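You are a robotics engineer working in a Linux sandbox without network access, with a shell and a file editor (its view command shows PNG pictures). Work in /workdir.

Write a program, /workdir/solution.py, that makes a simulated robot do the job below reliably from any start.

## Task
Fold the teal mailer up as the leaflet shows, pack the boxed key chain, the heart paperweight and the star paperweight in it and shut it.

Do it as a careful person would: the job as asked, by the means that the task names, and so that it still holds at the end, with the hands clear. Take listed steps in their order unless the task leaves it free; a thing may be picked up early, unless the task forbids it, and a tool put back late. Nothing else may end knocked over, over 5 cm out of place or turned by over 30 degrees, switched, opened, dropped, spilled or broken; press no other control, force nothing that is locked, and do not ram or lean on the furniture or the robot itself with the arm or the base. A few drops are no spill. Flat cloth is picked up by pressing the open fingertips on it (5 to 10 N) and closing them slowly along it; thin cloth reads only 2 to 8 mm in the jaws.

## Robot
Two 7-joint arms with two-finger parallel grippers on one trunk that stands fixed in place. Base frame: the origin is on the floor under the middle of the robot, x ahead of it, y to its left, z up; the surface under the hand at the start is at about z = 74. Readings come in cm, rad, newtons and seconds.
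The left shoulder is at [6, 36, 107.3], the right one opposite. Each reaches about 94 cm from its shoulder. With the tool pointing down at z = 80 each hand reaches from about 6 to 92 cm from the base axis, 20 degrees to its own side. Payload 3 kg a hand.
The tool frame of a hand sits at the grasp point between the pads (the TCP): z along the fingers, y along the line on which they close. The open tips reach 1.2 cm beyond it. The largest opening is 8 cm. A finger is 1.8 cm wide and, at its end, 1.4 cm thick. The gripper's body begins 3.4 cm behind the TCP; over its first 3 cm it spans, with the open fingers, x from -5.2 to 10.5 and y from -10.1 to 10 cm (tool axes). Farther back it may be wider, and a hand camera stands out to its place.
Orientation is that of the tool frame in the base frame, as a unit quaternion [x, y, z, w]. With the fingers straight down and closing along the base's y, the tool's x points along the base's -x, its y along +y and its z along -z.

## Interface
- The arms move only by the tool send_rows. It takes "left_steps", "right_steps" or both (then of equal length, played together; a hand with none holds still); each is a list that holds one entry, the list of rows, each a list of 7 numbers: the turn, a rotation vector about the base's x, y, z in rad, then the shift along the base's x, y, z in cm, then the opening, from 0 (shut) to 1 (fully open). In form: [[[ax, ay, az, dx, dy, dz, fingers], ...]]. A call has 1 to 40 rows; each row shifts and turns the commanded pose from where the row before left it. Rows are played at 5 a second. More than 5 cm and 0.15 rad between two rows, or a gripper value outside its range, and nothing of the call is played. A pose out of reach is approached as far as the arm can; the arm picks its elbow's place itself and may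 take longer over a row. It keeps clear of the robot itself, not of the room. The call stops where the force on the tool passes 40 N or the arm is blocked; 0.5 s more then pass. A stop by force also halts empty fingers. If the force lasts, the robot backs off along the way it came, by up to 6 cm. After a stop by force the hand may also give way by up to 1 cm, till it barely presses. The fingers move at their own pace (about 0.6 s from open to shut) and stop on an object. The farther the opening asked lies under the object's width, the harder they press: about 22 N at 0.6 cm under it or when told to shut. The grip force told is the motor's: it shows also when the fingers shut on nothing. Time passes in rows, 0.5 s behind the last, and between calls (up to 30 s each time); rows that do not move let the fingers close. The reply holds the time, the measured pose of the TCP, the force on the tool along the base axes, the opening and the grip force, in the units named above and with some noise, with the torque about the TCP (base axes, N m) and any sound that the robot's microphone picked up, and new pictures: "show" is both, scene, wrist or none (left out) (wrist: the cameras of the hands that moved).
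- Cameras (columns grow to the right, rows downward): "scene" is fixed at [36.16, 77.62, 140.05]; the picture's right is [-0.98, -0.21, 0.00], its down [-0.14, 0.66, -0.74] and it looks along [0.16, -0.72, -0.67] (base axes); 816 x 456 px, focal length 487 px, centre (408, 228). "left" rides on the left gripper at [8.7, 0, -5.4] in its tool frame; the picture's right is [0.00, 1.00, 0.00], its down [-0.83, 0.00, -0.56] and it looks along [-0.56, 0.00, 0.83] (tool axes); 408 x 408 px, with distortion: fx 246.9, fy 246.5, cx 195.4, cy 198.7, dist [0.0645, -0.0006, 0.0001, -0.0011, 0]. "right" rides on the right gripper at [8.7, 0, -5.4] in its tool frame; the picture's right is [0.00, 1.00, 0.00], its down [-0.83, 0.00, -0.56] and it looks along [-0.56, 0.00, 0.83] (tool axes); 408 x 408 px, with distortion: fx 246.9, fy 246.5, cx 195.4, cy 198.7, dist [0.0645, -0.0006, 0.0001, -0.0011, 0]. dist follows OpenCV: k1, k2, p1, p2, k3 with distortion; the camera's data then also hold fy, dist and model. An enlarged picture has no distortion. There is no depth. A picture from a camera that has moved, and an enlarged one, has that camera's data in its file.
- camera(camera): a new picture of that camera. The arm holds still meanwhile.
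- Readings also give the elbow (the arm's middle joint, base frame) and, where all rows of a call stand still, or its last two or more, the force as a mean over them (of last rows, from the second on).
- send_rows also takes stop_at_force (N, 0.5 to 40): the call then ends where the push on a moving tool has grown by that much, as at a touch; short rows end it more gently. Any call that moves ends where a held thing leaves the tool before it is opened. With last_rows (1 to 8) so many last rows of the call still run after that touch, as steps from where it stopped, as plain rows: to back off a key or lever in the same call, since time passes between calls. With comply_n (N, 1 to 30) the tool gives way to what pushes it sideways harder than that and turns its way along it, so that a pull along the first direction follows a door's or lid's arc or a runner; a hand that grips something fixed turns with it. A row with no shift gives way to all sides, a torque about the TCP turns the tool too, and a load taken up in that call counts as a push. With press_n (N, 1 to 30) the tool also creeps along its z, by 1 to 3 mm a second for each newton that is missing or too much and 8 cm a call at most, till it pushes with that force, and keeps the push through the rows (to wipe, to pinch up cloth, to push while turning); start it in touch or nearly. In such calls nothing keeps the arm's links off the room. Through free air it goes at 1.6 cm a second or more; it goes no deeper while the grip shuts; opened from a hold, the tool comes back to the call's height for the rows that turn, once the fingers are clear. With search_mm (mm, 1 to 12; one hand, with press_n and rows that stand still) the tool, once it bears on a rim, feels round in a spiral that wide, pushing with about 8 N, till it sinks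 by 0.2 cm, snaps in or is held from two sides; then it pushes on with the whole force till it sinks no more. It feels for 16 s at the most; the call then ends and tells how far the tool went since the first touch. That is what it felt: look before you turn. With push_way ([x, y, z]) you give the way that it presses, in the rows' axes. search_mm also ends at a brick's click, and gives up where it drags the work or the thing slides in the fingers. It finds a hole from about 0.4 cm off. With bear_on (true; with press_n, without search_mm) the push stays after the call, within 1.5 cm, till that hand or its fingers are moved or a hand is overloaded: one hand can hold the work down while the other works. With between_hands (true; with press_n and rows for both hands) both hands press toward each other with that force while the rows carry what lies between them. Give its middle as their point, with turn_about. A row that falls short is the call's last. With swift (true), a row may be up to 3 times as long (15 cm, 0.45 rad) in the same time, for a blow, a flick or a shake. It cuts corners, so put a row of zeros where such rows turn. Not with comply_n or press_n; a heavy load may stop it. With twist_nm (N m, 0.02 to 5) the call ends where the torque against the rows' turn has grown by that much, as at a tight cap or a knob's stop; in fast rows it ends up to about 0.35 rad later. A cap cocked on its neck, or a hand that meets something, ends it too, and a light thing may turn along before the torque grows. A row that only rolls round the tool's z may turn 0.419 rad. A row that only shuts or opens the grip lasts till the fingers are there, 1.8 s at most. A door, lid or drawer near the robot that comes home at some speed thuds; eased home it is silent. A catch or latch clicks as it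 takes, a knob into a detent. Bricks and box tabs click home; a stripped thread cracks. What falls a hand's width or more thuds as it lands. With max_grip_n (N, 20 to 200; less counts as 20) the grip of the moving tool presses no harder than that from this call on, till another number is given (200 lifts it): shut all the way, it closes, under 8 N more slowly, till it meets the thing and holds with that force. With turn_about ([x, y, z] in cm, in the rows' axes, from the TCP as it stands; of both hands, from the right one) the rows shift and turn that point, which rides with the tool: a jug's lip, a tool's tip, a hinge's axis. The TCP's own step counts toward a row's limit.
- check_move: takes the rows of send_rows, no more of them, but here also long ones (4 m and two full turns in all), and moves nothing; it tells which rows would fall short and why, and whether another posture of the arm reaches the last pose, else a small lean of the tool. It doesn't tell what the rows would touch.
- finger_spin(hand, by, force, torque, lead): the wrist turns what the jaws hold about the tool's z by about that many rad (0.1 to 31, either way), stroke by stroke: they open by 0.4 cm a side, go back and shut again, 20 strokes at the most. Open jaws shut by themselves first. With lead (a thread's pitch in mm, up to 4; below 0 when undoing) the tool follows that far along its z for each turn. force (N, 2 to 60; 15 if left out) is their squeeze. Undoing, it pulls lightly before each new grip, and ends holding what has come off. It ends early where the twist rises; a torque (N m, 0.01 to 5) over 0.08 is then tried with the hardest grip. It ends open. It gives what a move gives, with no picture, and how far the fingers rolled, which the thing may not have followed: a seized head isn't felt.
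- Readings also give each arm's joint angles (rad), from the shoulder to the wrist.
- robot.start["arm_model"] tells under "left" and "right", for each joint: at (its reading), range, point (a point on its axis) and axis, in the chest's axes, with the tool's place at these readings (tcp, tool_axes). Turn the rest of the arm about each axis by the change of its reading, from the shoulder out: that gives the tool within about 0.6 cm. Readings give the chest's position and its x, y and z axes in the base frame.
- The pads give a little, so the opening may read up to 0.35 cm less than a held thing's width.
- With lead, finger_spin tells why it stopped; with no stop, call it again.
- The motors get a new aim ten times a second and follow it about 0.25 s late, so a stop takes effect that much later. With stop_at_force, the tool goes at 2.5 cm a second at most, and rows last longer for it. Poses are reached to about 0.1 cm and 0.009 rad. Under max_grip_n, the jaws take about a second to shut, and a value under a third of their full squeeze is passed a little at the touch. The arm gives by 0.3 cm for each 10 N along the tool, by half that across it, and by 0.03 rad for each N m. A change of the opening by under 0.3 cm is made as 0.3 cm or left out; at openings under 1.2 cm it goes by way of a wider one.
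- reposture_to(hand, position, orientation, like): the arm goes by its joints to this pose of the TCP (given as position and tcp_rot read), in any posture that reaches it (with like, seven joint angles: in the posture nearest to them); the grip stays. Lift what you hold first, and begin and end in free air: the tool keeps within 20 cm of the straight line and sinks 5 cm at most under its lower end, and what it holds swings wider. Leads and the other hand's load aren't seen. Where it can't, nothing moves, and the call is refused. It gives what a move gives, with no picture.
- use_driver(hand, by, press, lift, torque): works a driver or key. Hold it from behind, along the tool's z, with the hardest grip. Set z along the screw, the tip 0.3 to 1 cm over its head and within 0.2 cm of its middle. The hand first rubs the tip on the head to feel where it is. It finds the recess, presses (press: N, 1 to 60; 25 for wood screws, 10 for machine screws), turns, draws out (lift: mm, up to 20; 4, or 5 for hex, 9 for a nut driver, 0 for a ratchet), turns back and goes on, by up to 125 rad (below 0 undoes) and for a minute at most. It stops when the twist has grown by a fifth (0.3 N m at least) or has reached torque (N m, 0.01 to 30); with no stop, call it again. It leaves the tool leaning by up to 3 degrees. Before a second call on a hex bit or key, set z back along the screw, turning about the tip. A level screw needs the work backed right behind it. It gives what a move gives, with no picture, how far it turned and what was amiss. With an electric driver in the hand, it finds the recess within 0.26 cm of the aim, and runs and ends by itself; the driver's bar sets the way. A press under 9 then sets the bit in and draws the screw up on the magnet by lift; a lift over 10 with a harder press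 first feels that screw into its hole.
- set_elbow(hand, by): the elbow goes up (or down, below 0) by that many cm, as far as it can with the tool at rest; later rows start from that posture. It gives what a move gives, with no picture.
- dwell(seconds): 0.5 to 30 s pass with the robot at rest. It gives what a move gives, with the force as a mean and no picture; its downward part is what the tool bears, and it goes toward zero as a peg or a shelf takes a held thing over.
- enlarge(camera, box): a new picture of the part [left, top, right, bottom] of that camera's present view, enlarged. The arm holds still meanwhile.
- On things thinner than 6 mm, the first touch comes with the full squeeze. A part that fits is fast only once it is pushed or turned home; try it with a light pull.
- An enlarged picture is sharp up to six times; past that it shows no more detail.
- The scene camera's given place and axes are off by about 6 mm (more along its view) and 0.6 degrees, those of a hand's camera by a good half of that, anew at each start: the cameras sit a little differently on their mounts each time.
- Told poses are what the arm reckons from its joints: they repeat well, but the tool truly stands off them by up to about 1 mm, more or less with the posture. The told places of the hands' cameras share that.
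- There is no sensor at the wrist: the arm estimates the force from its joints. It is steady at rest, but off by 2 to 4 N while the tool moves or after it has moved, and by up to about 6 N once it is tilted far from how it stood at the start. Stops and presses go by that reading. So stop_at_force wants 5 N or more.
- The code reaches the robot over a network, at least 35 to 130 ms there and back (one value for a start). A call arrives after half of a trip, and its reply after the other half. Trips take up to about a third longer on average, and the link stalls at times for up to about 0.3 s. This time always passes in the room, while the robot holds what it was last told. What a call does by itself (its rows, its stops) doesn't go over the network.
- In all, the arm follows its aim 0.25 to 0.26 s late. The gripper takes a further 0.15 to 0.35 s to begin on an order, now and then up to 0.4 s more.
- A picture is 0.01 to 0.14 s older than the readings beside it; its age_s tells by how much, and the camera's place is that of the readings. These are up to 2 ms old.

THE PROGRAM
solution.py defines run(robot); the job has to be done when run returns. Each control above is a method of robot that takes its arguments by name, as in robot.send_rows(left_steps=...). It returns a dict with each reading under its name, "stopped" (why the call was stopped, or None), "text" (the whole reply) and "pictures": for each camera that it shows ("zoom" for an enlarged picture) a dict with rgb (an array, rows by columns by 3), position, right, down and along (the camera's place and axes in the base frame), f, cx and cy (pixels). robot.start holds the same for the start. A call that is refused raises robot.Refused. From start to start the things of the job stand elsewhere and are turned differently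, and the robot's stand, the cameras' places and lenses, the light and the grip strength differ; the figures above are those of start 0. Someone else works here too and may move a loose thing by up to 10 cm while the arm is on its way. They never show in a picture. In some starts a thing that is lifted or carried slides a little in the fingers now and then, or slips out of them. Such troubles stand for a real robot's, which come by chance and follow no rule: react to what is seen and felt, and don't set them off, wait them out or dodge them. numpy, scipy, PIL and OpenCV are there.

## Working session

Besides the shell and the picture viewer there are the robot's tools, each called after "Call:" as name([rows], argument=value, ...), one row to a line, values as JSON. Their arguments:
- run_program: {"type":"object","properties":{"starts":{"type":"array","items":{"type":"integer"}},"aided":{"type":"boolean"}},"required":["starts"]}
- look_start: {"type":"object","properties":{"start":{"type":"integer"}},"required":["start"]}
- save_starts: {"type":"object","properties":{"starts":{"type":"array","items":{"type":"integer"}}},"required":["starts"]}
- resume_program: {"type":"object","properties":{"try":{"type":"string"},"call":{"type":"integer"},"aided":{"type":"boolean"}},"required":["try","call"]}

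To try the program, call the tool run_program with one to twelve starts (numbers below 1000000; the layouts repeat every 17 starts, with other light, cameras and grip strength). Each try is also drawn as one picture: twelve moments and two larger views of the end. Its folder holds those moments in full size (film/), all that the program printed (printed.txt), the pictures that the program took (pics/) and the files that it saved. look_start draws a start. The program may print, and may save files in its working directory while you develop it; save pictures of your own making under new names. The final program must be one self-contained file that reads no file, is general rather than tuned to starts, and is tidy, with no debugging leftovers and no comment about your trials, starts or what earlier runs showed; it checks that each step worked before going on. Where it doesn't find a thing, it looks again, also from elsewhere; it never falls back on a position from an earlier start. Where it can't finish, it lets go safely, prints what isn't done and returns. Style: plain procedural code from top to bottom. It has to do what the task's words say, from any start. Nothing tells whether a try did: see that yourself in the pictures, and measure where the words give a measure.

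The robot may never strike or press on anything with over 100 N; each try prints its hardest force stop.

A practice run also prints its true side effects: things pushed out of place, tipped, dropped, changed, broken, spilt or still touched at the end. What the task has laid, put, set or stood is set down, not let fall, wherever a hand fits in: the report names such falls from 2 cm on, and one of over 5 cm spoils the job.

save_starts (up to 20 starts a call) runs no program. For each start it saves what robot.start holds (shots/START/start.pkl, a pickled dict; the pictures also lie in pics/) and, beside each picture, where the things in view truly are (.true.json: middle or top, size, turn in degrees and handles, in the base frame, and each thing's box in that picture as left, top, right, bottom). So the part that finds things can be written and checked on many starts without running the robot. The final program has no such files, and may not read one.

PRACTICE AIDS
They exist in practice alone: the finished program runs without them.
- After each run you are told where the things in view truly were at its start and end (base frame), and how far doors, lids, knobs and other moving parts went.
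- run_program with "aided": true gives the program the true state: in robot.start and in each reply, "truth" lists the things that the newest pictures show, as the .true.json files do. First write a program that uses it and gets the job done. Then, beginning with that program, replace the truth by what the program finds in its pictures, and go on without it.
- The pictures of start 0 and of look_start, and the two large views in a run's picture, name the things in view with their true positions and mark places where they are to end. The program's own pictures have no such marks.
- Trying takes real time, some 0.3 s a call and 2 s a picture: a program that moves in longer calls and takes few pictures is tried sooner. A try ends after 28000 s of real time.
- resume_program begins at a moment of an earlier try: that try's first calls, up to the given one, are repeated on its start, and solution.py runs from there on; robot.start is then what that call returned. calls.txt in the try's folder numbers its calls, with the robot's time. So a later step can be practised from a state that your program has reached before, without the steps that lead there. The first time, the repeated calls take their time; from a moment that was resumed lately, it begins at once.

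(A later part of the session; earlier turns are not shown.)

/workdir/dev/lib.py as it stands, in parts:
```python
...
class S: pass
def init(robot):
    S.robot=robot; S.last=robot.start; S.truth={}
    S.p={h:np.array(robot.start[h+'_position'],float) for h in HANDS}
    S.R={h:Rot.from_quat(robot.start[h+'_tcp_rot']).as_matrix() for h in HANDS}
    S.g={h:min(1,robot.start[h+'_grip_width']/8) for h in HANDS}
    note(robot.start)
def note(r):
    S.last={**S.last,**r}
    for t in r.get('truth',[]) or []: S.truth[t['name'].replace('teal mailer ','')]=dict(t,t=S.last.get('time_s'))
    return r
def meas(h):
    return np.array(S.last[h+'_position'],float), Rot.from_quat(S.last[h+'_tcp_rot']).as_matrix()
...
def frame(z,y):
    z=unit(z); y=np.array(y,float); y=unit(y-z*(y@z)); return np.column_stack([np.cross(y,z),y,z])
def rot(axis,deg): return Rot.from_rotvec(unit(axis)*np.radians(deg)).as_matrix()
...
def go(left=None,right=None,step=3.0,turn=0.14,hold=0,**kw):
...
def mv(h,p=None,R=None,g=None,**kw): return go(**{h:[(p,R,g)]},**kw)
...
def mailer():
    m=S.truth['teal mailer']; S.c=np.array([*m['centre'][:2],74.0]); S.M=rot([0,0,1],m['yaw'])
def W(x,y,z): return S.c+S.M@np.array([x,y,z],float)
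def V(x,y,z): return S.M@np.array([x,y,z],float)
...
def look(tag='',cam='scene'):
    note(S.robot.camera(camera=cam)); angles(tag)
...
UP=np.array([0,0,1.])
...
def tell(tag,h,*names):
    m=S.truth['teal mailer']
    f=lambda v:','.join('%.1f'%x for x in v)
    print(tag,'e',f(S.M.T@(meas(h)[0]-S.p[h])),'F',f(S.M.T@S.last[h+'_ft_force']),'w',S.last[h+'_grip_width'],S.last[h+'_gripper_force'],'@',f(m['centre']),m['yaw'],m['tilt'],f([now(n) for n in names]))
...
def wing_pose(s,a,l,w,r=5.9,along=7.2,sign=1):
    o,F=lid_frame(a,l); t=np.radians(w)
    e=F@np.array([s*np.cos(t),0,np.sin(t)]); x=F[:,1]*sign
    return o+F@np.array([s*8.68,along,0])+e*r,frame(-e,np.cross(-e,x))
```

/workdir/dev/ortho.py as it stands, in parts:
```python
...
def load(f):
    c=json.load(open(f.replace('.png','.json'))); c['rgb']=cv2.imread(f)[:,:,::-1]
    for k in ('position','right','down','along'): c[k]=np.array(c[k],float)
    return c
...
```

View /workdir/tmp/a.png

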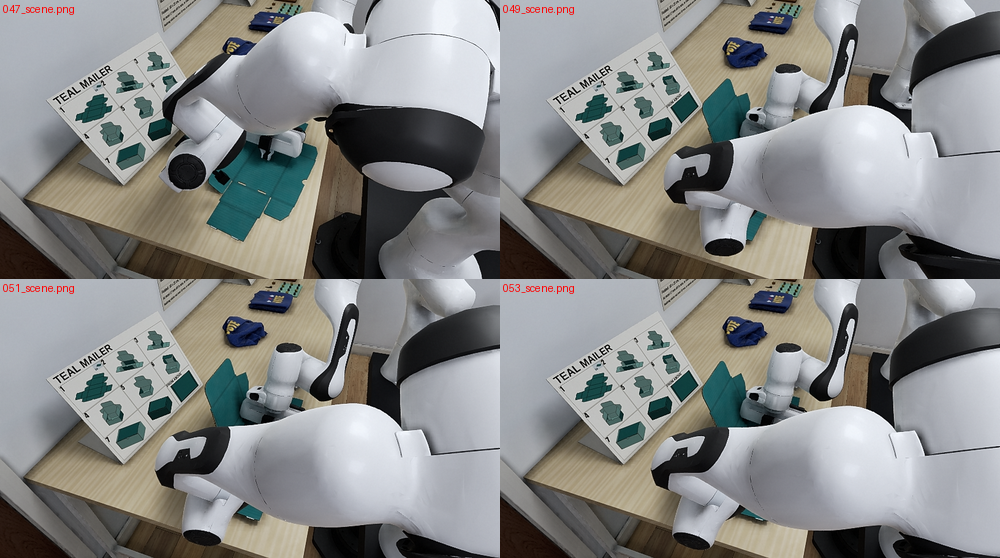

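```bash
cd /workdir; ls runs/027_start16 runs/027_start16/film; cat runs/027_start16/printed.txt | tail -30; ls pics tmp | head -50; nproc; free -g
```

```text
runs/027_start16:
calls.txt
film
film.png
pics
printed.txt
solution.py

runs/027_start16/film:
00_0s.png
01_2s.png
02_14s.png
03_19s.png
04_24s.png
05_30s.png
06_41s.png
07_48s.png
08_53s.png
09_55s.png
10_59s.png
11_59s.png
touch e 0.0,0.0,0.1 F -0.5,-0.8,2.6 w 5.83 0.8 @ 47.5,17.9,74.2 -97.0 0 0.7
sq e -0.0,0.1,0.7 F -1.5,-5.4,16.0 w 5.51 6.8 @ 47.5,17.9,74.2 -97.0 0 0.1
push e -0.0,0.1,0.7 F -1.5,-5.5,15.9 w 5.51 6.8 @ 47.5,17.9,74.2 -97.0 0 0.1
11 e -0.0,0.1,0.8 F -4.2,-5.1,16.1 w 5.47 5.2 @ 47.5,17.9,74.2 -98.0 0 11.1
23 e 0.0,0.1,0.7 F -5.9,-5.6,16.8 w 5.44 4.1 @ 47.5,17.9,74.2 -98.0 0 23.2
35 e 0.0,0.1,0.7 F -2.9,-4.8,17.2 w 5.36 1.3 @ 47.5,17.9,74.2 -98.0 0 35.6
open e -0.1,0.1,0.4 F -5.6,-2.0,11.0 w 7.18 0.1 @ 47.4,17.6,74.2 -98.0 0 12.7
touch e 0.0,0.1,0.2 F -0.2,-0.4,4.6 w 5.87 2.1 @ 47.3,17.5,74.2 -98.0 0 13.2
sq e -0.1,0.1,0.8 F -0.9,-5.5,15.5 w 5.69 13.9 @ 47.3,17.5,74.2 -98.0 0 12.7
push e -0.1,0.1,0.8 F -1.1,-5.4,15.6 w 5.69 12.9 @ 47.3,17.5,74.2 -98.0 0 12.7
11 e -0.0,0.2,0.8 F -2.6,-4.7,15.6 w 5.63 11.1 @ 47.3,17.5,74.2 -98.0 0 24.3
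23 e -0.0,0.2,0.7 F -3.9,-1.5,14.2 w 5.49 6.9 @ 47.3,17.5,74.2 -98.0 0 37.4
35 e -0.1,0.2,0.7 F -3.7,1.5,14.9 w 5.35 0.1 @ 47.3,17.5,74.2 -98.0 0 20.3
open e -0.1,0.1,0.4 F -5.4,-2.3,9.7 w 7.2 0.1 @ 47.2,17.1,74.2 -99.0 0 20.3
under e -0.0,0.0,-0.0 F -1.1,-0.5,-0.2 w 2.95 0.0 @ 47.1,17.1,74.2 -99.0 0 20.3
shut e 0.1,0.1,0.3 F 2.5,-1.9,7.1 w 0.76 36.3 @ 46.9,16.4,74.2 -100.0 0 30.6
aligned e 0.0,0.0,0.0 F 0.5,0.5,2.2 w 0.23 35.9 @ 47.2,16.7,74.2 -99.0 0 53.1
hold e 0.0,0.0,0.4 F 3.6,-2.7,11.1 w 0.0 27.6 @ 47.2,16.8,74.1 -99.0 0 53.5
 {'back wall': 32.3, 'left lid wing': 51.7, 'lid': 3.1} [([47.3, 16.8, 74.1], -99.0, 0)]
(35, 0, 50) e -0.0,0.0,-0.0 F -0.5,1.9,-1.3 w 0.23 36.4 @ 47.3,16.8,74.1 -99.0 0 32.3,3.1,51.7
[-0.745, 0.604, 0.831, 2.182, 1.194, 0.415, -1.571]
 {'back wall': 48.8, 'left lid wing': 38.8, 'lid': 23.6, 'right outer wall': 2.6, 'right front ear': 2.3, 'right wall top': 0.8} [([46.7, 17.0, 74.7], -96.0, 3)]
(70, 0, 35) e -0.1,0.2,-0.1 F -3.0,10.2,-6.9 w 0.34 35.6 @ 46.7,17.0,74.7 -96.0 3 48.8,23.6,38.8
[-1.199, 0.688, 1.021, 2.386, 1.426, 0.791, -2.494]
 {'back wall': 50.3, 'left lid wing': 34.8, 'lid': 23.2, 'right outer wall': 2.5, 'right wall top': 1.3} []
(85, -15, 25) e -0.1,0.2,-0.1 F -2.8,10.7,-5.1 w 0.56 36.0 @ 46.7,17.0,74.7 -96.0 3 50.3,23.2,34.8
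[-1.182, 0.712, 0.946, 2.33, 1.185, 0.948, -2.354]
 {'back wall': 50.2, 'left lid wing': 36.4, 'lid': 19.2, 'right outer wall': 2.5, 'right wall top': 1.3} []
(100, -35, 20) e -0.2,0.2,-0.0 F -4.8,10.3,-2.9 w 0.77 35.7 @ 46.7,17.0,74.7 -96.0 3 50.2,19.2,36.4
[-1.157, 0.712, 0.902, 2.3, 1.08, 1.025, -2.22]
pics:

tmp:
a.png
geo.py
m0.png
m1.png
m2.png
o.py
2
               total        used        free      shared  buff/cache   available
Mem:               3           0           3           0           0           3
Swap:              0           0           0
```

View /workdir/start0/pics/000_scene.png

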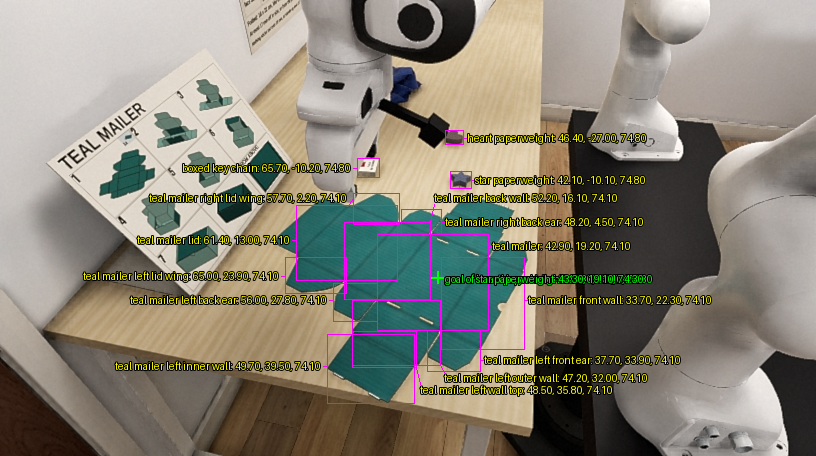

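```bash
cd /workdir; tail -18 runs/027_start16/calls.txt | cut -c1-200; cat dev/mk.sh; cat dev/sheet.py; cat dev/e14.py | head -30
```

```text
28 35.7 s send_rows
29 36.9 s send_rows
30 39.5 s send_rows
31 40.7 s send_rows
32 41.7 s send_rows
33 43.1 s send_rows
34 44.7 s send_rows
35 48.4 s send_rows
36 49.4 s send_rows
37 50.8 s send_rows
38 52.7 s send_rows
39 52.9 s camera
40 54.7 s send_rows
41 54.8 s camera
42 56.6 s send_rows
43 56.8 s camera
44 58.6 s send_rows
45 58.7 s camera
#!/bin/bash
cat /workdir/dev/lib.py "$@" > /workdir/solution.py
import sys,glob,os
from PIL import Image,ImageDraw
# usage: sheet.py run cols width name...
run=sorted(glob.glob(f'/workdir/runs/{sys.argv[1]}*'))[-1]; cols=int(sys.argv[2]); w=int(sys.argv[3])
fs=[]
for n in sys.argv[4:]:
    g=sorted(glob.glob(f'{run}/pics/{n}*.png')+glob.glob(f'{run}/{n}*.png'))
    fs+=g
ims=[Image.open(f).convert('RGB') for f in fs]
ims=[i.resize((w,int(w*i.size[1]/i.size[0])),Image.LANCZOS) for i in ims]
rows=[ims[i:i+cols] for i in range(0,len(ims),cols)]
Wd=Image.new('RGB',(w*cols,sum(max(i.size[1] for i in r) for r in rows)));y=0;k=0
for r in rows:
    for j,i in enumerate(r):
        ImageDraw.Draw(i).text((3,3),os.path.basename(fs[k]),fill=(255,0,0));k+=1
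        Wd.paste(i,(j*w,y))
    y+=max(i.size[1] for i in r)
Wd.save('/workdir/tmp/a.png');print(len(fs),Wd.size)
def run(robot):
    init(robot); look(); h='right'; N='left front ear'; L=5.75
    def H(): mailer(); return W(-9.5,-9.3,0.145),V(-1,0,0)
    hinge,out=H()
    def Q(a,r=5.45): return pinch_pose(hinge,out,a,r,-1)
    a=now(N)
    def swing(b): go(right=[(*Q(x),None) for x in np.linspace(a,b,int(abs(a-b)/7)+2)[1:]],hold=1)
    for b,wait in ((122,8),(122,20),(122,60)):
        swing(b); at=now(N)
        while wait>0: note(robot.dwell(seconds=min(30,wait))); wait-=30
        a=b; swing(92); mv(h,None,None,0.8,hold=3); print(b,'at',at,'rest',now(N),S.last['time_s'])
        a=max(57,now(N)); hinge,out=H()
        mv(h,*Q(a),step=1.5); mv(h,None,None,0,hold=2)
    swing(57); mv(h,None,None,0.8,hold=3); print('rev57',now(N))
    mv(h,S.p[h]+UP*6,step=2); hinge,out=H()
    R=frame(-UP,V(0,1,0)); R=R if (R[:,1]@S.R[h][:,1])>-0.3 else frame(-UP,V(0,-1,0))
    RL=rot(V(1,0,0),-25)@frame([0,0,-1],V(1,0,0))
    go(left=[(W(-3,8,8),RL,0),(W(-3,8,2.6),RL,0)],right=[(hinge+UP*9-out*2,R,0)]); mv('left',W(-3,8,1.25),step=0.3)
    def tip(a,r,side):
        a=np.radians(a); return hinge+out*(r*np.cos(a)+side*0.95)+UP*(r*np.sin(a)+1.2+0.15),R,0
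    a=now(N); mv(h,*tip(a+25,4.3,-1),step=1.5)
    for b in (35,15,3):
        go(right=[tip(x,4.3,-1) for x in np.linspace(a,b,6)]); at=now(N)
        go(right=[tip(x,4.3,-1) for x in np.linspace(b,b+70,8)[1:]],hold=2); a=now(N); print('rev',at,'rest',a)
    mv(h,S.p[h]+UP*5); mv(h,hinge+out*8+UP*9)
    a=max(20,a); mv(h,hinge+out*8+UP*(4.3*np.sin(np.radians(a))+1.35),step=2)
    for b in (100,145,160,172):
        go(right=[tip(x,4.3,1) for x in np.linspace(a,b,14)],hold=1); at=now(N); F=S.last['right_ft_force']
        go(right=[tip(x,4.3,1) for x in np.linspace(b,45,14)[1:]],hold=2); a=now(N); print('fold',at,F,'rest',a,S.truth['teal mailer']['centre'])
    note(robot.dwell(seconds=20)); print('later',now(N)); look()
```

```bash
cd /workdir; cat > dev/e16.py <<'EOF'
def run(robot):
    init(robot); look(); mailer(); h='left'; N='left lid wing'; S.g['left']=0; sign=-1
    RR=rot(V(0,1,0),20)@frame(-UP,V(-1,0,0)); print('cam',S.M.T@RR[:,0])
    mv('right',W(3,-1,8),RR,0); mv('right',W(3,-1,2.5)); mv('right',W(3,-1,1.45),step=0.3); tell('hold','right',N)
    names=('back wall','lid',N)
    def path(k0,k1,n=6): return [(*wing_pose(-1,*(np.array(k0)+(np.array(k1)-k0)*i/n),sign=sign),None) for i in range(1,n+1)]
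    keys=[(0,0,55),(30,0,55),(45,-15,55),(60,-35,55),(80,-60,55),(90,-90,55)]
    for k0,k1 in zip(keys,keys[1:]):
        go(left=path(k0,k1)); note(robot.camera(camera='right')); tell(k1,h,*names); print(S.last['left_joint angles'])
    look()
EOF
dev/mk.sh dev/e16.py
```

```text
(no output)
```

Call:
resume_program(try="027_start16", call=34, aided=true)

```text
start 16: the program ran to its end; ended at 60 s after 15 calls; force stops 1, the hardest at 40 N; side effects: mailer is still touched; mailer left dust is still touched; picture: runs/028_start16/film.png
truly, at the start (base frame, cm): teal mailer middle [47.7, 18.1, 74.1], turned -97.0 degrees; boxed key chain middle [43.9, -17.2, 74.8], turned -28.0 degrees; teal mailer inside top [48.1, 18.1, 74.3], turned -97.0 degrees; heart paperweight middle [59.8, -3.9, 74.8], turned 58.0 degrees; star paperweight middle [68.2, -5.8, 74.8], turned -126.0 degrees; teal mailer left back ear middle [58.7, 29.2, 74.1], turned to 0.0 degrees (shut 90.0, open 0.0); teal mailer back wall middle [57.4, 17.0, 74.1], turned to -0.0 degrees (shut 90.0, open 0.0); teal mailer left lid wing middle [68.3, 27.2, 74.1], turned to 0.0 degrees (shut 90.0, open 0.0); teal mailer left outer wall middle [49.2, 31.5, 74.1], turned to 0.0 degrees (shut 90.0, open 0.0); teal mailer lid middle [67.0, 15.8, 74.1], turned to -0.0 degrees (shut 90.0, open 0.0); teal mailer left wall top middle [49.7, 35.5, 74.1], turned to 0.0 degrees (shut 90.0, open 0.0); teal mailer left inner wall middle [50.2, 39.4, 74.1], turned to 0.0 degrees (shut 90.0, open 0.0); teal mailer tuck flap middle [76.2, 14.7, 74.1], turned to -0.0 degrees (shut 90.0, open 0.0); teal mailer left front ear middle [39.5, 31.4, 74.1], turned to -0.0 degrees (shut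 90.0, open 0.0); teal mailer right back ear middle [55.8, 4.8, 74.1], turned to 0.0 degrees (shut 90.0, open 0.0); teal mailer right lid wing middle [65.6, 4.5, 74.1], turned to 0.0 degrees (shut 90.0, open 0.0)
truly, at the end (base frame, cm): teal mailer middle [45.8, 15.6, 74.7], turned -92.0 degrees; teal mailer inside top [46.2, 15.5, 74.9], turned -92.0 degrees; heart paperweight middle [59.8, -3.9, 74.8], turned 58.0 degrees; star paperweight middle [68.2, -5.8, 74.8], turned -126.0 degrees; teal mailer left lid wing middle [62.3, 24.8, 84.6], turned to 53.8 degrees (shut 90.0, open 0.0); teal mailer back wall middle [54.8, 15.1, 77.2], turned to 36.7 degrees (shut 90.0, open 0.0); teal mailer front wall middle [36.1, 16.0, 74.5], turned to 1.7 degrees (shut 90.0, open 0.0); teal mailer right outer wall middle [45.3, 2.1, 74.3], turned to 2.2 degrees (shut 90.0, open 0.0); teal mailer left back ear middle [55.2, 27.3, 77.6], turned to 0.3 degrees (shut 90.0, open 0.0); teal mailer lid middle [62.9, 14.6, 82.3], turned to -10.0 degrees (shut 90.0, open 0.0); teal mailer right back ear middle [54.2, 2.9, 76.6], turned to 0.2 degrees (shut 90.0, open 0.0); teal mailer right front ear middle [35.7, 3.7, 74.2], turned to 2.2 degrees (shut 90.0, open 0.0); teal mailer left outer wall middle [46.4, 29.0, 75.2], turned to -0.5 degrees (shut 90.0, open 0.0); teal mailer tuck flap middle [71.1, 14.1, 86.7], turned to 0.2 degrees (shut 90.0, open 0.0); teal mailer right wall top middle [45.1, -1.9, 74.3], turned to 0.0 degrees (shut 90.0, open 0.0); teal mailer left front ear middle [36.7, 28.2, 75.0], turned to 0.1 degrees (shut 90.0, open 0.0)
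truly, parts that move: teal mailer left back ear turns from 90 (shut) to 0 (open) degrees: 0 at the start, 0 to 0.3 on the way, 0.3 at the end; teal mailer back wall turns from 90 (shut) to 0 (open) degrees: -0 at the start, -0 to 48.8 on the way, 36.7 at the end; teal mailer left lid wing turns from 90 (shut) to 0 (open) degrees: 0 at the start, 0 to 61.4 on the way, 53.8 at the end; teal mailer left outer wall turns from 90 (shut) to 0 (open) degrees: 0 at the start, -0.5 to 0.2 on the way, -0.5 at the end; teal mailer lid turns from 90 (shut) to 0 (open) degrees: -0 at the start, -14.2 to 4.5 on the way, -10 at the end; teal mailer left wall top turns from 90 (shut) to 0 (open) degrees: 0 at the start, -0.1 to 0 on the way, -0.1 at the end; teal mailer left inner wall turns from 90 (shut) to 0 (open) degrees: 0 at the start, 0 to 0 on the way, -0 at the end; teal mailer tuck flap turns from 90 (shut) to 0 (open) degrees: -0 at the start, -0 to 0.3 on the way, 0.2 at the end
 {'left lid wing': 53.1} [([47.2, 16.7, 74.2], -99.0, 0)]
cam [ 0. -1. -0.]
hold e 0.0,-0.0,0.4 F 3.0,-2.1,9.9 w 0.0 28.1 @ 47.2,16.7,74.1 -99.0 0 53.5
(30, 0, 55) e -0.0,0.0,-0.0 F -0.7,3.4,-1.7 w 0.23 36.2 @ 47.3,16.8,74.2 -99.0 1 25.4,4.5,56.5
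[-0.63, 0.583, 0.759, 2.164, 1.094, 0.337, -1.375]
(45, -15, 55) e -0.1,0.1,-0.1 F -2.4,5.0,-3.0 w 0.23 35.9 @ 47.2,16.9,74.4 -98.0 1 36.1,-4.5,56.1
[-0.668, 0.522, 0.792, 2.211, 1.133, 0.351, -1.396]
(60, -35, 55) e -0.2,0.1,0.0 F -4.2,6.9,-2.3 w 0.29 35.5 @ 47.0,16.9,74.5 -98.0 2 42.6,-11.7,57.3
[-0.62, 0.454, 0.73, 2.231, 1.019, 0.419, -1.222]
(80, -60, 55) e -0.3,0.2,0.1 F -4.5,7.3,-2.3 w 0.41 35.7 @ 46.8,16.9,74.2 -96.0 1 48.8,-14.2,61.4
[-0.602, 0.391, 0.688, 2.267, 0.942, 0.489, -1.1]
  STOP stopped in row 4 (right hand): the force on the tool passed its limit at 40 N (the readings are from after the stop); the commanded pose is now the measured one
(90, -90, 55) e 0.0,0.0,0.0 F -0.4,0.3,-3.9 w 0.27 36.5 @ 45.8,15.6,74.7 -92.0 3 36.7,-9.8,53.8
[-0.525, 0.41, 0.602, 2.218, 0.766, 0.564, -0.902]
 {'left lid wing': 53.8, 'lid': -10.0, 'back wall': 36.7, 'front wall': 1.7, 'right outer wall': 2.2, 'right front ear': 2.1} [([45.8, 15.6, 74.7], -92.0, 3)]
```

```bash
cd /workdir; ls runs/028_start16/pics runs/028_start16/film; python3 dev/sheet.py 028 3 400 film/05 film/07 film/09 '*_right'
```

```text
runs/028_start16/film:
00_0s.png
01_5s.png
02_11s.png
03_21s.png
04_27s.png
05_33s.png
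06_39s.png
07_45s.png
08_45s.png
09_57s.png
10_60s.png
11_60s.png

runs/028_start16/pics:
044_scene.json
044_scene.png
050_right.json
050_right.png
052_right.json
052_right.png
055_right.json
055_right.png
057_right.json
057_right.png
059_right.json
059_right.png
060_scene.json
060_scene.png
8 (1200, 1050)
```

View /workdir/tmp/a.png

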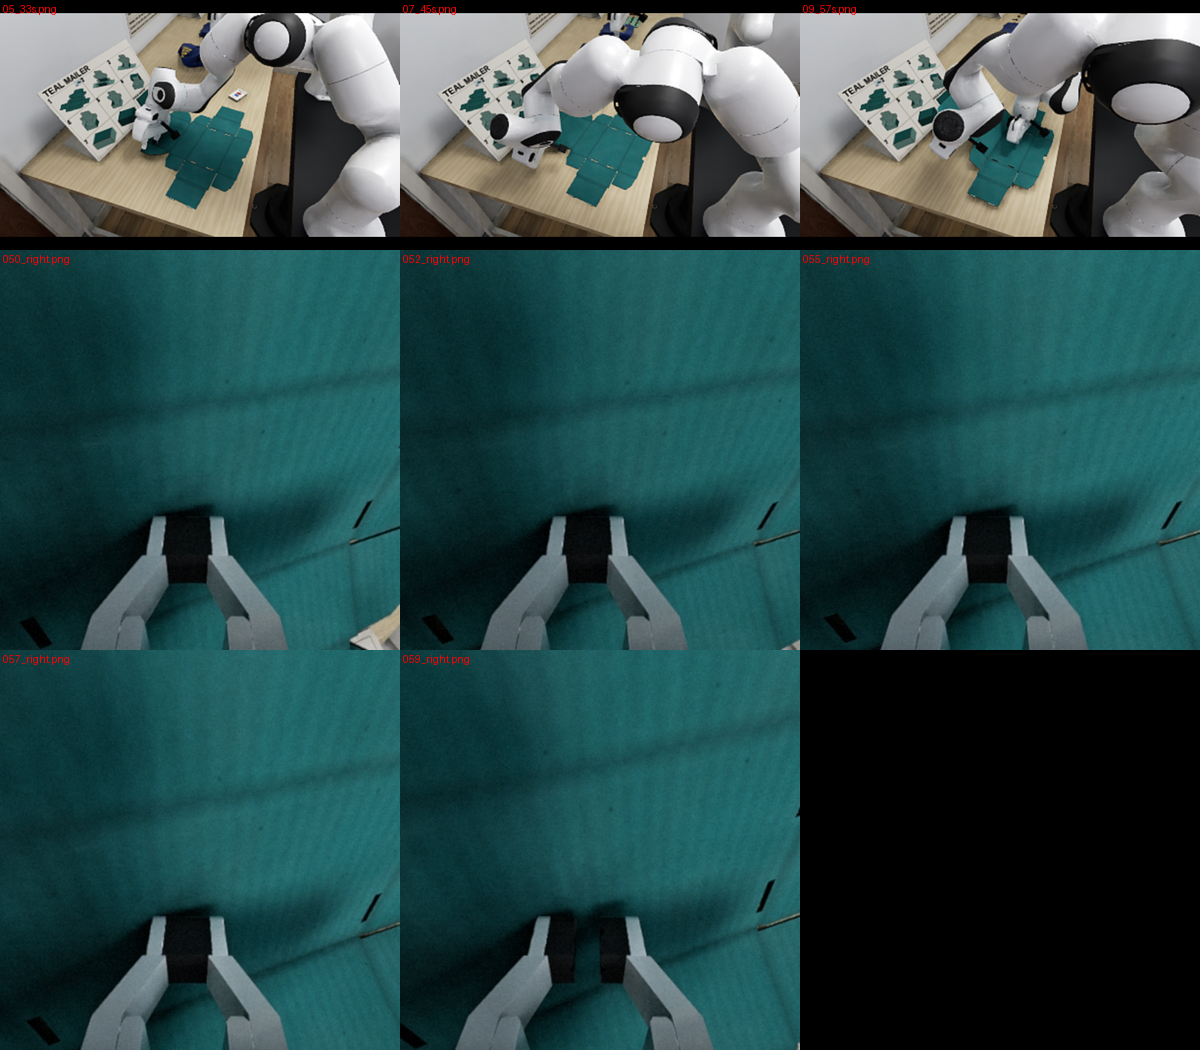

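```bash
cd /workdir; cat > dev/e17.py <<'EOF'
def run(robot):
    init(robot); look(); mailer(); h='left'; N='left lid wing'; S.g['left']=0; sign=-1
    RR=rot(V(1,0,0),22)@rot(V(0,1,0),15)@frame(-UP,V(-1,0,0)); print('cam',S.M.T@RR[:,0],S.M.T@RR[:,2])
    mv('right',W(1,2.5,8),RR,0); mv('right',W(1,2.5,2.6)); mv('right',W(1,2.5,1.55),step=0.3); tell('hold','right',N)
    names=('back wall','lid',N)
    def path(k0,k1,n=6): return [(*wing_pose(-1,*(np.array(k0)+(np.array(k1)-k0)*i/n),sign=sign),None) for i in range(1,n+1)]
    keys=[(0,0,55),(30,0,50),(60,0,35),(90,0,10),(90,0,-15),(90,0,-40),(90,0,0),(90,-25,0),(90,-50,10)]
    for k0,k1 in zip(keys,keys[1:]):
        go(left=path(k0,k1)); note(robot.camera(camera='right')); note(robot.camera(camera='left')); tell(k1,h,*names); print(S.last['left_joint angles'],'%.2f'%np.linalg.norm(Rot.from_matrix(meas(h)[1]@S.R[h].T).as_rotvec()),S.last['left_moment'])
    look()
EOF
dev/mk.sh dev/e17.py
```

```text
(no output)
```

Call:
resume_program(try="027_start16", call=34, aided=true)

```text
start 16: the program ran to its end; ended at 68 s after 29 calls; force stops 0; side effects: mailer is still touched; mailer left dust is still touched; picture: runs/029_start16/film.png
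truly, at the start (base frame, cm): teal mailer middle [47.7, 18.1, 74.1], turned -97.0 degrees; boxed key chain middle [43.9, -17.2, 74.8], turned -28.0 degrees; teal mailer inside top [48.1, 18.1, 74.3], turned -97.0 degrees; heart paperweight middle [59.8, -3.9, 74.8], turned 58.0 degrees; star paperweight middle [68.2, -5.8, 74.8], turned -126.0 degrees; teal mailer left back ear middle [58.7, 29.2, 74.1], turned to 0.0 degrees (shut 90.0, open 0.0); teal mailer back wall middle [57.4, 17.0, 74.1], turned to -0.0 degrees (shut 90.0, open 0.0); teal mailer left lid wing middle [68.3, 27.2, 74.1], turned to 0.0 degrees (shut 90.0, open 0.0); teal mailer left outer wall middle [49.2, 31.5, 74.1], turned to 0.0 degrees (shut 90.0, open 0.0); teal mailer lid middle [67.0, 15.8, 74.1], turned to -0.0 degrees (shut 90.0, open 0.0); teal mailer left wall top middle [49.7, 35.5, 74.1], turned to 0.0 degrees (shut 90.0, open 0.0); teal mailer left inner wall middle [50.2, 39.4, 74.1], turned to 0.0 degrees (shut 90.0, open 0.0); teal mailer tuck flap middle [76.2, 14.7, 74.1], turned to -0.0 degrees (shut 90.0, open 0.0); teal mailer left front ear middle [39.5, 31.4, 74.1], turned to -0.0 degrees (shut 90.0, open 0.0); teal mailer right back ear middle [55.8, 4.8, 74.1], turned to 0.0 degrees (shut 90.0, open 0.0); teal mailer right lid wing middle [65.6, 4.5, 74.1], turned to 0.0 degrees (shut 90.0, open 0.0)
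truly, at the end (base frame, cm): teal mailer middle [47.1, 16.7, 74.1], turned -99.0 degrees; boxed key chain middle [43.9, -17.2, 74.8], turned -28.0 degrees; teal mailer inside top [47.5, 16.6, 74.3], turned -99.0 degrees; star paperweight middle [68.2, -5.8, 74.8], turned -126.0 degrees; teal mailer left lid wing middle [59.5, 26.2, 85.8], turned to 10.3 degrees (shut 90.0, open 0.0); teal mailer back wall middle [53.4, 15.6, 77.8], turned to 87.3 degrees (shut 90.0, open 0.0); teal mailer left back ear middle [55.3, 27.8, 77.7], turned to 0.3 degrees (shut 90.0, open 0.0); teal mailer right back ear middle [51.4, 3.5, 77.7], turned to 0.2 degrees (shut 90.0, open 0.0); teal mailer front wall middle [37.5, 18.2, 74.2], turned to 0.1 degrees (shut 90.0, open 0.0); teal mailer lid middle [58.0, 14.9, 85.4], turned to -46.0 degrees (shut 90.0, open 0.0); teal mailer right outer wall middle [44.9, 3.3, 74.2], turned to 0.4 degrees (shut 90.0, open 0.0); teal mailer left outer wall middle [49.3, 30.0, 74.2], turned to 0.1 degrees (shut 90.0, open 0.0); teal mailer right lid wing middle [56.1, 3.6, 85.4], turned to 0.4 degrees (shut 90.0, open 0.0); teal mailer right front ear middle [35.6, 6.1, 74.2], turned to 0.3 degrees (shut 90.0, open 0.0); teal mailer tuck flap middle [64.8, 13.8, 91.5], turned to 0.2 degrees (shut 90.0, open 0.0); teal mailer right inner wall middle [43.7, -4.5, 74.2], turned to 0.0 degrees (shut 90.0, open 0.0)
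truly, parts that move: teal mailer left back ear turns from 90 (shut) to 0 (open) degrees: 0 at the start, 0 to 0.3 on the way, 0.3 at the end; teal mailer back wall turns from 90 (shut) to 0 (open) degrees: -0 at the start, -0 to 91.4 on the way, 87.3 at the end; teal mailer left lid wing turns from 90 (shut) to 0 (open) degrees: 0 at the start, -39.3 to 53.5 on the way, 10.3 at the end; teal mailer left outer wall turns from 90 (shut) to 0 (open) degrees: 0 at the start, 0 to 0.1 on the way, 0.1 at the end; teal mailer lid turns from 90 (shut) to 0 (open) degrees: -0 at the start, -46 to 3.9 on the way, -46 at the end; teal mailer left wall top turns from 90 (shut) to 0 (open) degrees: 0 at the start, -0.1 to 0 on the way, -0.1 at the end; teal mailer left inner wall turns from 90 (shut) to 0 (open) degrees: 0 at the start, -0.1 to 0 on the way, -0.1 at the end; teal mailer tuck flap turns from 90 (shut) to 0 (open) degrees: -0 at the start, -0 to 0.3 on the way, 0.2 at the end
 {'left lid wing': 53.1} [([47.2, 16.7, 74.2], -99.0, 0)]
cam [-0.   -0.93 -0.37] [-0.26  0.36 -0.9 ]
hold e -0.0,-0.0,0.3 F 2.8,-0.2,8.2 w 0.0 28.1 @ 47.2,16.8,74.1 -99.0 0 53.5
(30, 0, 50) e -0.0,0.0,-0.1 F 0.0,3.1,-2.6 w 0.23 36.2 @ 47.2,16.8,74.2 -99.0 0 26.3,3.9,51.6
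[-0.648, 0.609, 0.735, 2.135, 1.068, 0.447, -1.386] 0.01 [0.46, 0.07, -0.41]
(60, 0, 35) e -0.1,0.0,-0.0 F -3.1,2.8,-0.3 w 0.23 35.7 @ 47.3,16.8,74.2 -100.0 0 57.4,3.3,37.6
[-1.089, 0.674, 0.97, 2.306, 1.342, 0.747, -2.224] 0.02 [0.62, 0.03, -0.25]
(90, 0, 10) e -0.3,-0.1,-0.1 F -6.1,3.3,2.5 w 0.23 35.5 @ 47.3,16.8,74.2 -100.0 0 88.9,1.8,13.3
[-1.171, 0.866, 0.869, 2.194, 0.876, 1.211, -2.56] 0.01 [1.05, -0.05, -0.58]
(90, 0, -15) e -0.3,-0.1,-0.1 F -7.8,0.9,2.8 w 0.23 36.2 @ 47.2,16.7,74.2 -100.0 0 90.5,0.3,-13.2
[-0.932, 1.037, 0.792, 1.777, 0.529, 1.585, -2.349] 0.01 [0.67, -0.43, -0.32]
(90, 0, -40) e -0.3,-0.1,-0.1 F -6.4,1.6,2.3 w 0.23 35.5 @ 47.2,16.7,74.1 -100.0 0 91.4,-0.4,-39.3
[-0.651, 1.265, 0.785, 1.258, 0.288, 2.033, -2.248] 0.01 [0.54, -0.83, -0.36]
(90, 0, 0) e -0.1,0.0,-0.1 F -4.6,3.2,2.6 w 0.23 35.9 @ 47.2,16.6,74.2 -100.0 0 90.1,0.7,1.4
[-1.084, 0.937, 0.84, 2.035, 0.709, 1.347, -2.454] 0.01 [0.87, -0.25, -0.56]
(90, -25, 0) e -0.2,0.1,0.1 F -7.1,5.2,7.0 w 0.23 36.2 @ 47.1,16.7,74.1 -99.0 0 85.2,-17.8,2.4
[-0.969, 0.951, 0.768, 1.927, 0.763, 1.379, -2.026] 0.02 [0.6, -0.56, -0.33]
(90, -50, 10) e -0.2,0.0,0.1 F -5.1,6.2,5.9 w 0.23 36.4 @ 47.1,16.7,74.1 -99.0 0 87.3,-46.0,10.3
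[-0.895, 0.852, 0.709, 1.972, 0.874, 1.243, -1.63] 0.01 [0.57, -0.15, -0.66]
 {'left lid wing': 10.3, 'lid': -46.0, 'back wall': 87.3} [([47.1, 16.7, 74.1], -99.0, 0)]
```

```bash
cd /workdir
python3 - <<'EOF'
import pickle,numpy as np
np.set_printoptions(precision=3,suppress=True)
s=pickle.load(open('shots/0/start.pkl','rb'))
print(s.keys())
import json
print(json.dumps(s['arm_model']['left']))
print(json.dumps(s['arm_model']['right']))
for k in range(17):
    s=pickle.load(open(f'shots/{k}/start.pkl','rb')); print(k,s['left_position'],s['right_position'],s['chest position'],s['left_joint angles'])
EOF
cat dev/layouts.py; grep -h "" runs/02[5-9]*/printed.txt | grep -c "^\[" ; cat runs/029_start16/pics/*left.json | head -20
```

```text
dict_keys(['stopped', 'text', 'time_s', 'left_position', 'left_tcp_rot', 'left_ft_force', 'left_moment', 'left_grip_width', 'left_gripper_force', 'left_joint angles', 'left_elbow', 'right_position', 'right_tcp_rot', 'right_ft_force', 'right_moment', 'right_grip_width', 'right_gripper_force', 'right_joint angles', 'right_elbow', 'chest position', 'chest axes', 'pictures', 'arm_model'])
{"at": [0.03752, -0.23387, 0.08116, 2.3829, 0.02269, 0.9917, 0.1042], "range": [[-2.86234, 2.86234], [-1.72788, 1.72788], [-2.86234, 2.86234], [0.10472, 3.03687], [-2.86234, 2.86234], [-0.57596, 3.12414], [-3.64774, 2.07694]], "point": [[6.0, 36.0, 0.0], [6.0, 36.0, 0.0], [-1.32, 36.27, 30.74], [6.65, 35.31, 32.65], [43.09, 31.31, 18.54], [43.09, 31.31, 18.54], [51.85, 30.39, 7.85]], "axis": [[0.0, 0.0, -1.0], [0.0375, 0.9993, 0.0], [0.2315, -0.0087, -0.9728], [0.1161, 0.9931, 0.0188], [-0.8326, 0.087, 0.5471], [0.1038, 0.9946, -0.0002], [-0.0003, 0.0002, 1.0]], "slides": [false, false, false, false, false, false, false], "tcp": [51.85, 30.39, -2.15], "tool_axes":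 [[-1.0, -0.0002, -0.0003], [-0.0002, 1.0, -0.0002], [0.0003, -0.0002, -1.0]]}
{"at": [0.18884, -0.12322, 0.09425, 2.28237, 0.01431, 0.9814, 0.27437], "range": [[-2.86234, 2.86234], [-1.72788, 1.72788], [-2.86234, 2.86234], [0.10472, 3.03687], [-2.86234, 2.86234], [-0.57596, 3.12414], [-3.64774, 2.07694]], "point": [[6.0, -36.0, 0.0], [6.0, -36.0, 0.0], [2.18, -36.73, 31.36], [10.04, -34.44, 32.37], [45.16, -24.42, 17.91], [45.16, -24.42, 17.91], [53.64, -22.03, 7.21]], "axis": [[0.0, 0.0, 1.0], [-0.1877, 0.9822, 0.0], [-0.1208, -0.0231, 0.9924], [-0.2786, 0.9603, -0.0116], [0.8005, 0.2256, -0.5553], [-0.271, 0.9626, 0.0003], [0.0005, 0.0005, -1.0]], "slides": [false, false, false, false, false, false, false], "tcp": [53.64, -22.03, -2.79], "tool_axes": [[-1.0, 0.0, -0.0005], [0.0, 1.0, 0.0005], [0.0005, 0.0005, -1.0]]}
0 [51.82, 30.41, 105.15] [53.66, -22.01, 104.51] [0.0, -0.0, 107.29] [0.037, -0.234, 0.082, 2.382, 0.023, 0.991, 0.105]
1 [57.23, 24.4, 105.76] [63.59, -23.1, 102.17] [-0.0, -0.0, 107.31] [0.094, -0.052, 0.127, 2.166, 0.007, 1.026, 0.218]
2 [51.8, 13.12, 107.32] [46.98, -29.39, 105.78] [0.0, 0.01, 107.29] [0.37, -0.106, 0.091, 2.189, 0.012, 1.059, 0.456]
3 [51.89, 22.25, 105.16] [56.34, -18.48, 99.95] [0.0, 0.01, 107.3] [0.178, -0.183, 0.108, 2.328, 0.023, 0.995, 0.274]
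4 [55.68, 23.37, 103.71] [52.26, -15.82, 101.9] [-0.01, -0.01, 107.29] [0.119, -0.066, 0.129, 2.239, 0.01, 0.969, 0.244]
5 [58.62, 16.2, 102.84] [58.56, -28.19, 98.88] [0.0, -0.01, 107.32] [0.286, 0.086, 0.075, 2.075, -0.007, 0.981, 0.365]
6 [48.15, 5.86, 100.09] [46.08, -38.9, 101.74] [0.01, -0.01, 107.29] [0.466, -0.002, 0.154, 2.265, 0.0, 0.88, 0.62]
7 [58.01, 36.75, 102.62] [52.6, -8.88, 97.66] [-0.01, -0.0, 107.31] [-0.01, -0.03, -0.002, 2.227, 0.0, 0.946, -0.014]
8 [47.51, 25.5, 107.07] [64.65, -17.34, 104.8] [-0.0, -0.01, 107.28] [0.098, -0.363, 0.141, 2.452, 0.058, 1.049, 0.201]
9 [49.69, 21.64, 105.5] [45.78, -23.35, 97.52] [0.0, -0.0, 107.29] [0.208, -0.244, 0.105, 2.382, 0.03, 1.004, 0.293]
10 [47.38, 19.95, 106.62] [58.86, -18.7, 103.51] [0.01, 0.0, 107.3] [0.222, -0.307, 0.141, 2.414, 0.051, 1.033, 0.332]
11 [47.24, 24.52, 103.69] [53.32, -20.31, 106.8] [-0.0, 0.01, 107.29] [0.127, -0.323, 0.141, 2.508, 0.054, 0.955, 0.229]
12 [59.23, 26.03, 103.69] [55.28, -15.05, 98.95] [0.0, -0.02, 107.29] [0.122, 0.017, 0.063, 2.14, -0.002, 0.986, 0.185]
13 [56.69, 23.0, 103.86] [54.27, -24.75, 106.82] [0.0, -0.01, 107.31] [0.164, -0.037, 0.086, 2.201, 0.003, 0.977, 0.248]
14 [63.9, 13.83, 100.25] [43.48, -27.94, 98.3] [-0.02, -0.01, 107.29] [0.288, 0.281, 0.084, 1.878, -0.028, 0.984, 0.386]
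15 [62.99, 27.24, 99.79] [50.58, -13.43, 104.49] [0.0, -0.0, 107.31] [0.099, 0.164, 0.054, 2.054, -0.012, 0.923, 0.161]
16 [58.89, 25.12, 98.76] [56.14, -22.72, 102.35] [0.0, 0.01, 107.31] [0.101, 0.079, 0.103, 2.201, -0.01, 0.862, 0.211]
import json,glob,numpy as np,cv2
half=[(0,-13.5),(9.6,-13.5),(12.9,-13),(15.25,-11.65),(15.25,-6.4),(17.15,-6.28),(24.9,-5.55),(24.9,5.55),(17.15,6.28),(15.25,6.4),(15.25,11.65),(12.9,13),(9.5,13.6),(12.2,15.3),(15.05,18.8),(15.05,22.45),(8.7,24.7),(8.2,32.05),(0,32.05)]
OUT=np.array(half+[(-x,y) for x,y in half[::-1]])
def truth(s):
    T={}
    for f in glob.glob(f'/workdir/shots/{s}/pics/*.true.json'):
        for t in json.load(open(f))['things']: T[t['name']]=t
    return T
if __name__=='__main__':
    ims=[];k=2.0
    for s in range(17):
        T=truth(s); im=np.full((int(85*k),int(120*k),3),255,np.uint8)
        px=lambda P:np.round(np.stack([(60-P[...,1])*k,(100-P[...,0])*k],-1)).astype(np.int32)
        for x in (30,50,70,90): cv2.line(im,tuple(map(int,px(np.array([x,60.])))),tuple(map(int,px(np.array([x,-60.])))),(225,225,225))
        for y in (-40,-20,0,20,40): cv2.line(im,tuple(map(int,px(np.array([15.,y])))),tuple(map(int,px(np.array([100.,y])))),(225,225,225) if y else (170,170,170))
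        for n,t in T.items():
            if n.startswith('teal mailer ') or 'centre' not in t or 'size' not in t: continue
            a=np.radians(t.get('yaw',0)); R=np.array([[np.cos(a),-np.sin(a)],[np.sin(a),np.cos(a)]])
            P=OUT if n=='teal mailer' else np.array([(1,1),(1,-1),(-1,-1),(-1,1)])*np.array(t['size'][:2])/2
            cv2.polylines(im,[px(P@R.T+t['centre'][:2])],True,(120,120,0) if n=='teal mailer' else (0,0,255) if 'paperw' in n or 'key' in n else (0,0,0))
        cv2.putText(im,str(s),(3,14),0,0.5,(0,0,0)); cv2.rectangle(im,(0,0),(im.shape[1]-1,im.shape[0]-1),(0,0,0)); ims.append(im)
        print(s,[(n[:5],t['centre'][:2]) for n,t in T.items() if not n.startswith('teal mailer') and 'centre' in t])
    ims+=[ims[0]*0]*3
    cv2.imwrite('/workdir/tmp/a.png',np.vstack([np.hstack(ims[i:i+5]) for i in range(0,20,5)]))
17
{"position": [56.51, 31.34, 84.37], "right": [0.4374, 0.7158, -0.5444], "down": [0.5453, 0.2703, 0.7934], "along": [0.7151, -0.6439, -0.2721], "f": 246.9, "cx": 195.4, "cy": 198.7, "fy": 246.5, "dist": [0.0645, -0.0006, 0.0001, -0.0011, 0], "model": "radial", "age_s": 0.024}{"position": [53.49, 33.87, 82.32], "right": [0.7927, 0.4638, -0.3957], "down": [0.1899, 0.4289, 0.8832], "along": [0.5794, -0.7752, 0.2518], "f": 246.9, "cx": 195.4, "cy": 198.7, "fy": 246.5, "dist": [0.0645, -0.0006, 0.0001, -0.0011, 0], "model": "radial", "age_s": 0.036}{"position": [54.4, 35.8, 79.86], "right": [0.9996, 0.0285, 0.0095], "down": [-0.024, 0.5615, 0.8271], "along": [0.0182, -0.827, 0.562], "f": 246.9, "cx": 195.4, "cy": 198.7, "fy": 246.5, "dist": [0.0645, -0.0006, 0.0001, -0.0011, 0], "model": "radial", "age_s": 0.025}{"position": [59.28, 34.88, 79.87], "right": [0.9146, -0.4041, 0.0102], "down": [0.2181, 0.5144, 0.8293], "along": [-0.3404, -0.7564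, 0.5586], "f": 246.9, "cx": 195.4, "cy": 198.7, "fy": 246.5, "dist": [0.0645, -0.0006, 0.0001, -0.0011, 0], "model": "radial", "age_s": 0.047}{"position": [63.2, 31.92, 79.9], "right": [0.6567, -0.7541, 0.0115], "down": [0.413, 0.3723, 0.8311], "along": [-0.631, -0.5411, 0.5559], "f": 246.9, "cx": 195.4, "cy": 198.7, "fy": 246.5, "dist": [0.0645, -0.0006, 0.0001, -0.0011, 0], "model": "radial", "age_s": 0.026}{"position": [56.46, 35.56, 79.85], "right": [0.9879, -0.1544, 0.0101], "down": [0.0788, 0.5578, 0.8263], "along": [-0.1332, -0.8155, 0.5633], "f": 246.9, "cx": 195.4, "cy": 198.7, "fy": 246.5, "dist": [0.0645, -0.0006, 0.0001, -0.0011, 0], "model": "radial", "age_s": 0.038}{"position": [56.0, 35.71, 80.09], "right": [0.9063, -0.1306, -0.4019], "down": [0.4095, 0.5057, 0.7594], "along": [0.104, -0.8528, 0.5118], "f": 246.9, "cx": 195.4, "cy": 198.7, "fy": 246.5, "dist": [0.0645, -0.0006, 0.0001, -0.0011, 0], "model": "radial", "age_s": 0.051}{"position": [54.14, 35.8, 81.94], "right": [0.6625, 0.0712, -0.7457], "down": [0.6404, 0.4625, 0.6131], "along": [0.3885, -0.8838, 0.2607], "f": 246.9, "cx": 195.4, "cy": 198.7, "fy": 246.5, "dist": [0.0645, -0.0006, 0.0001, -0.0011, 0], "model": "radial", "age_s": 0.029}
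```

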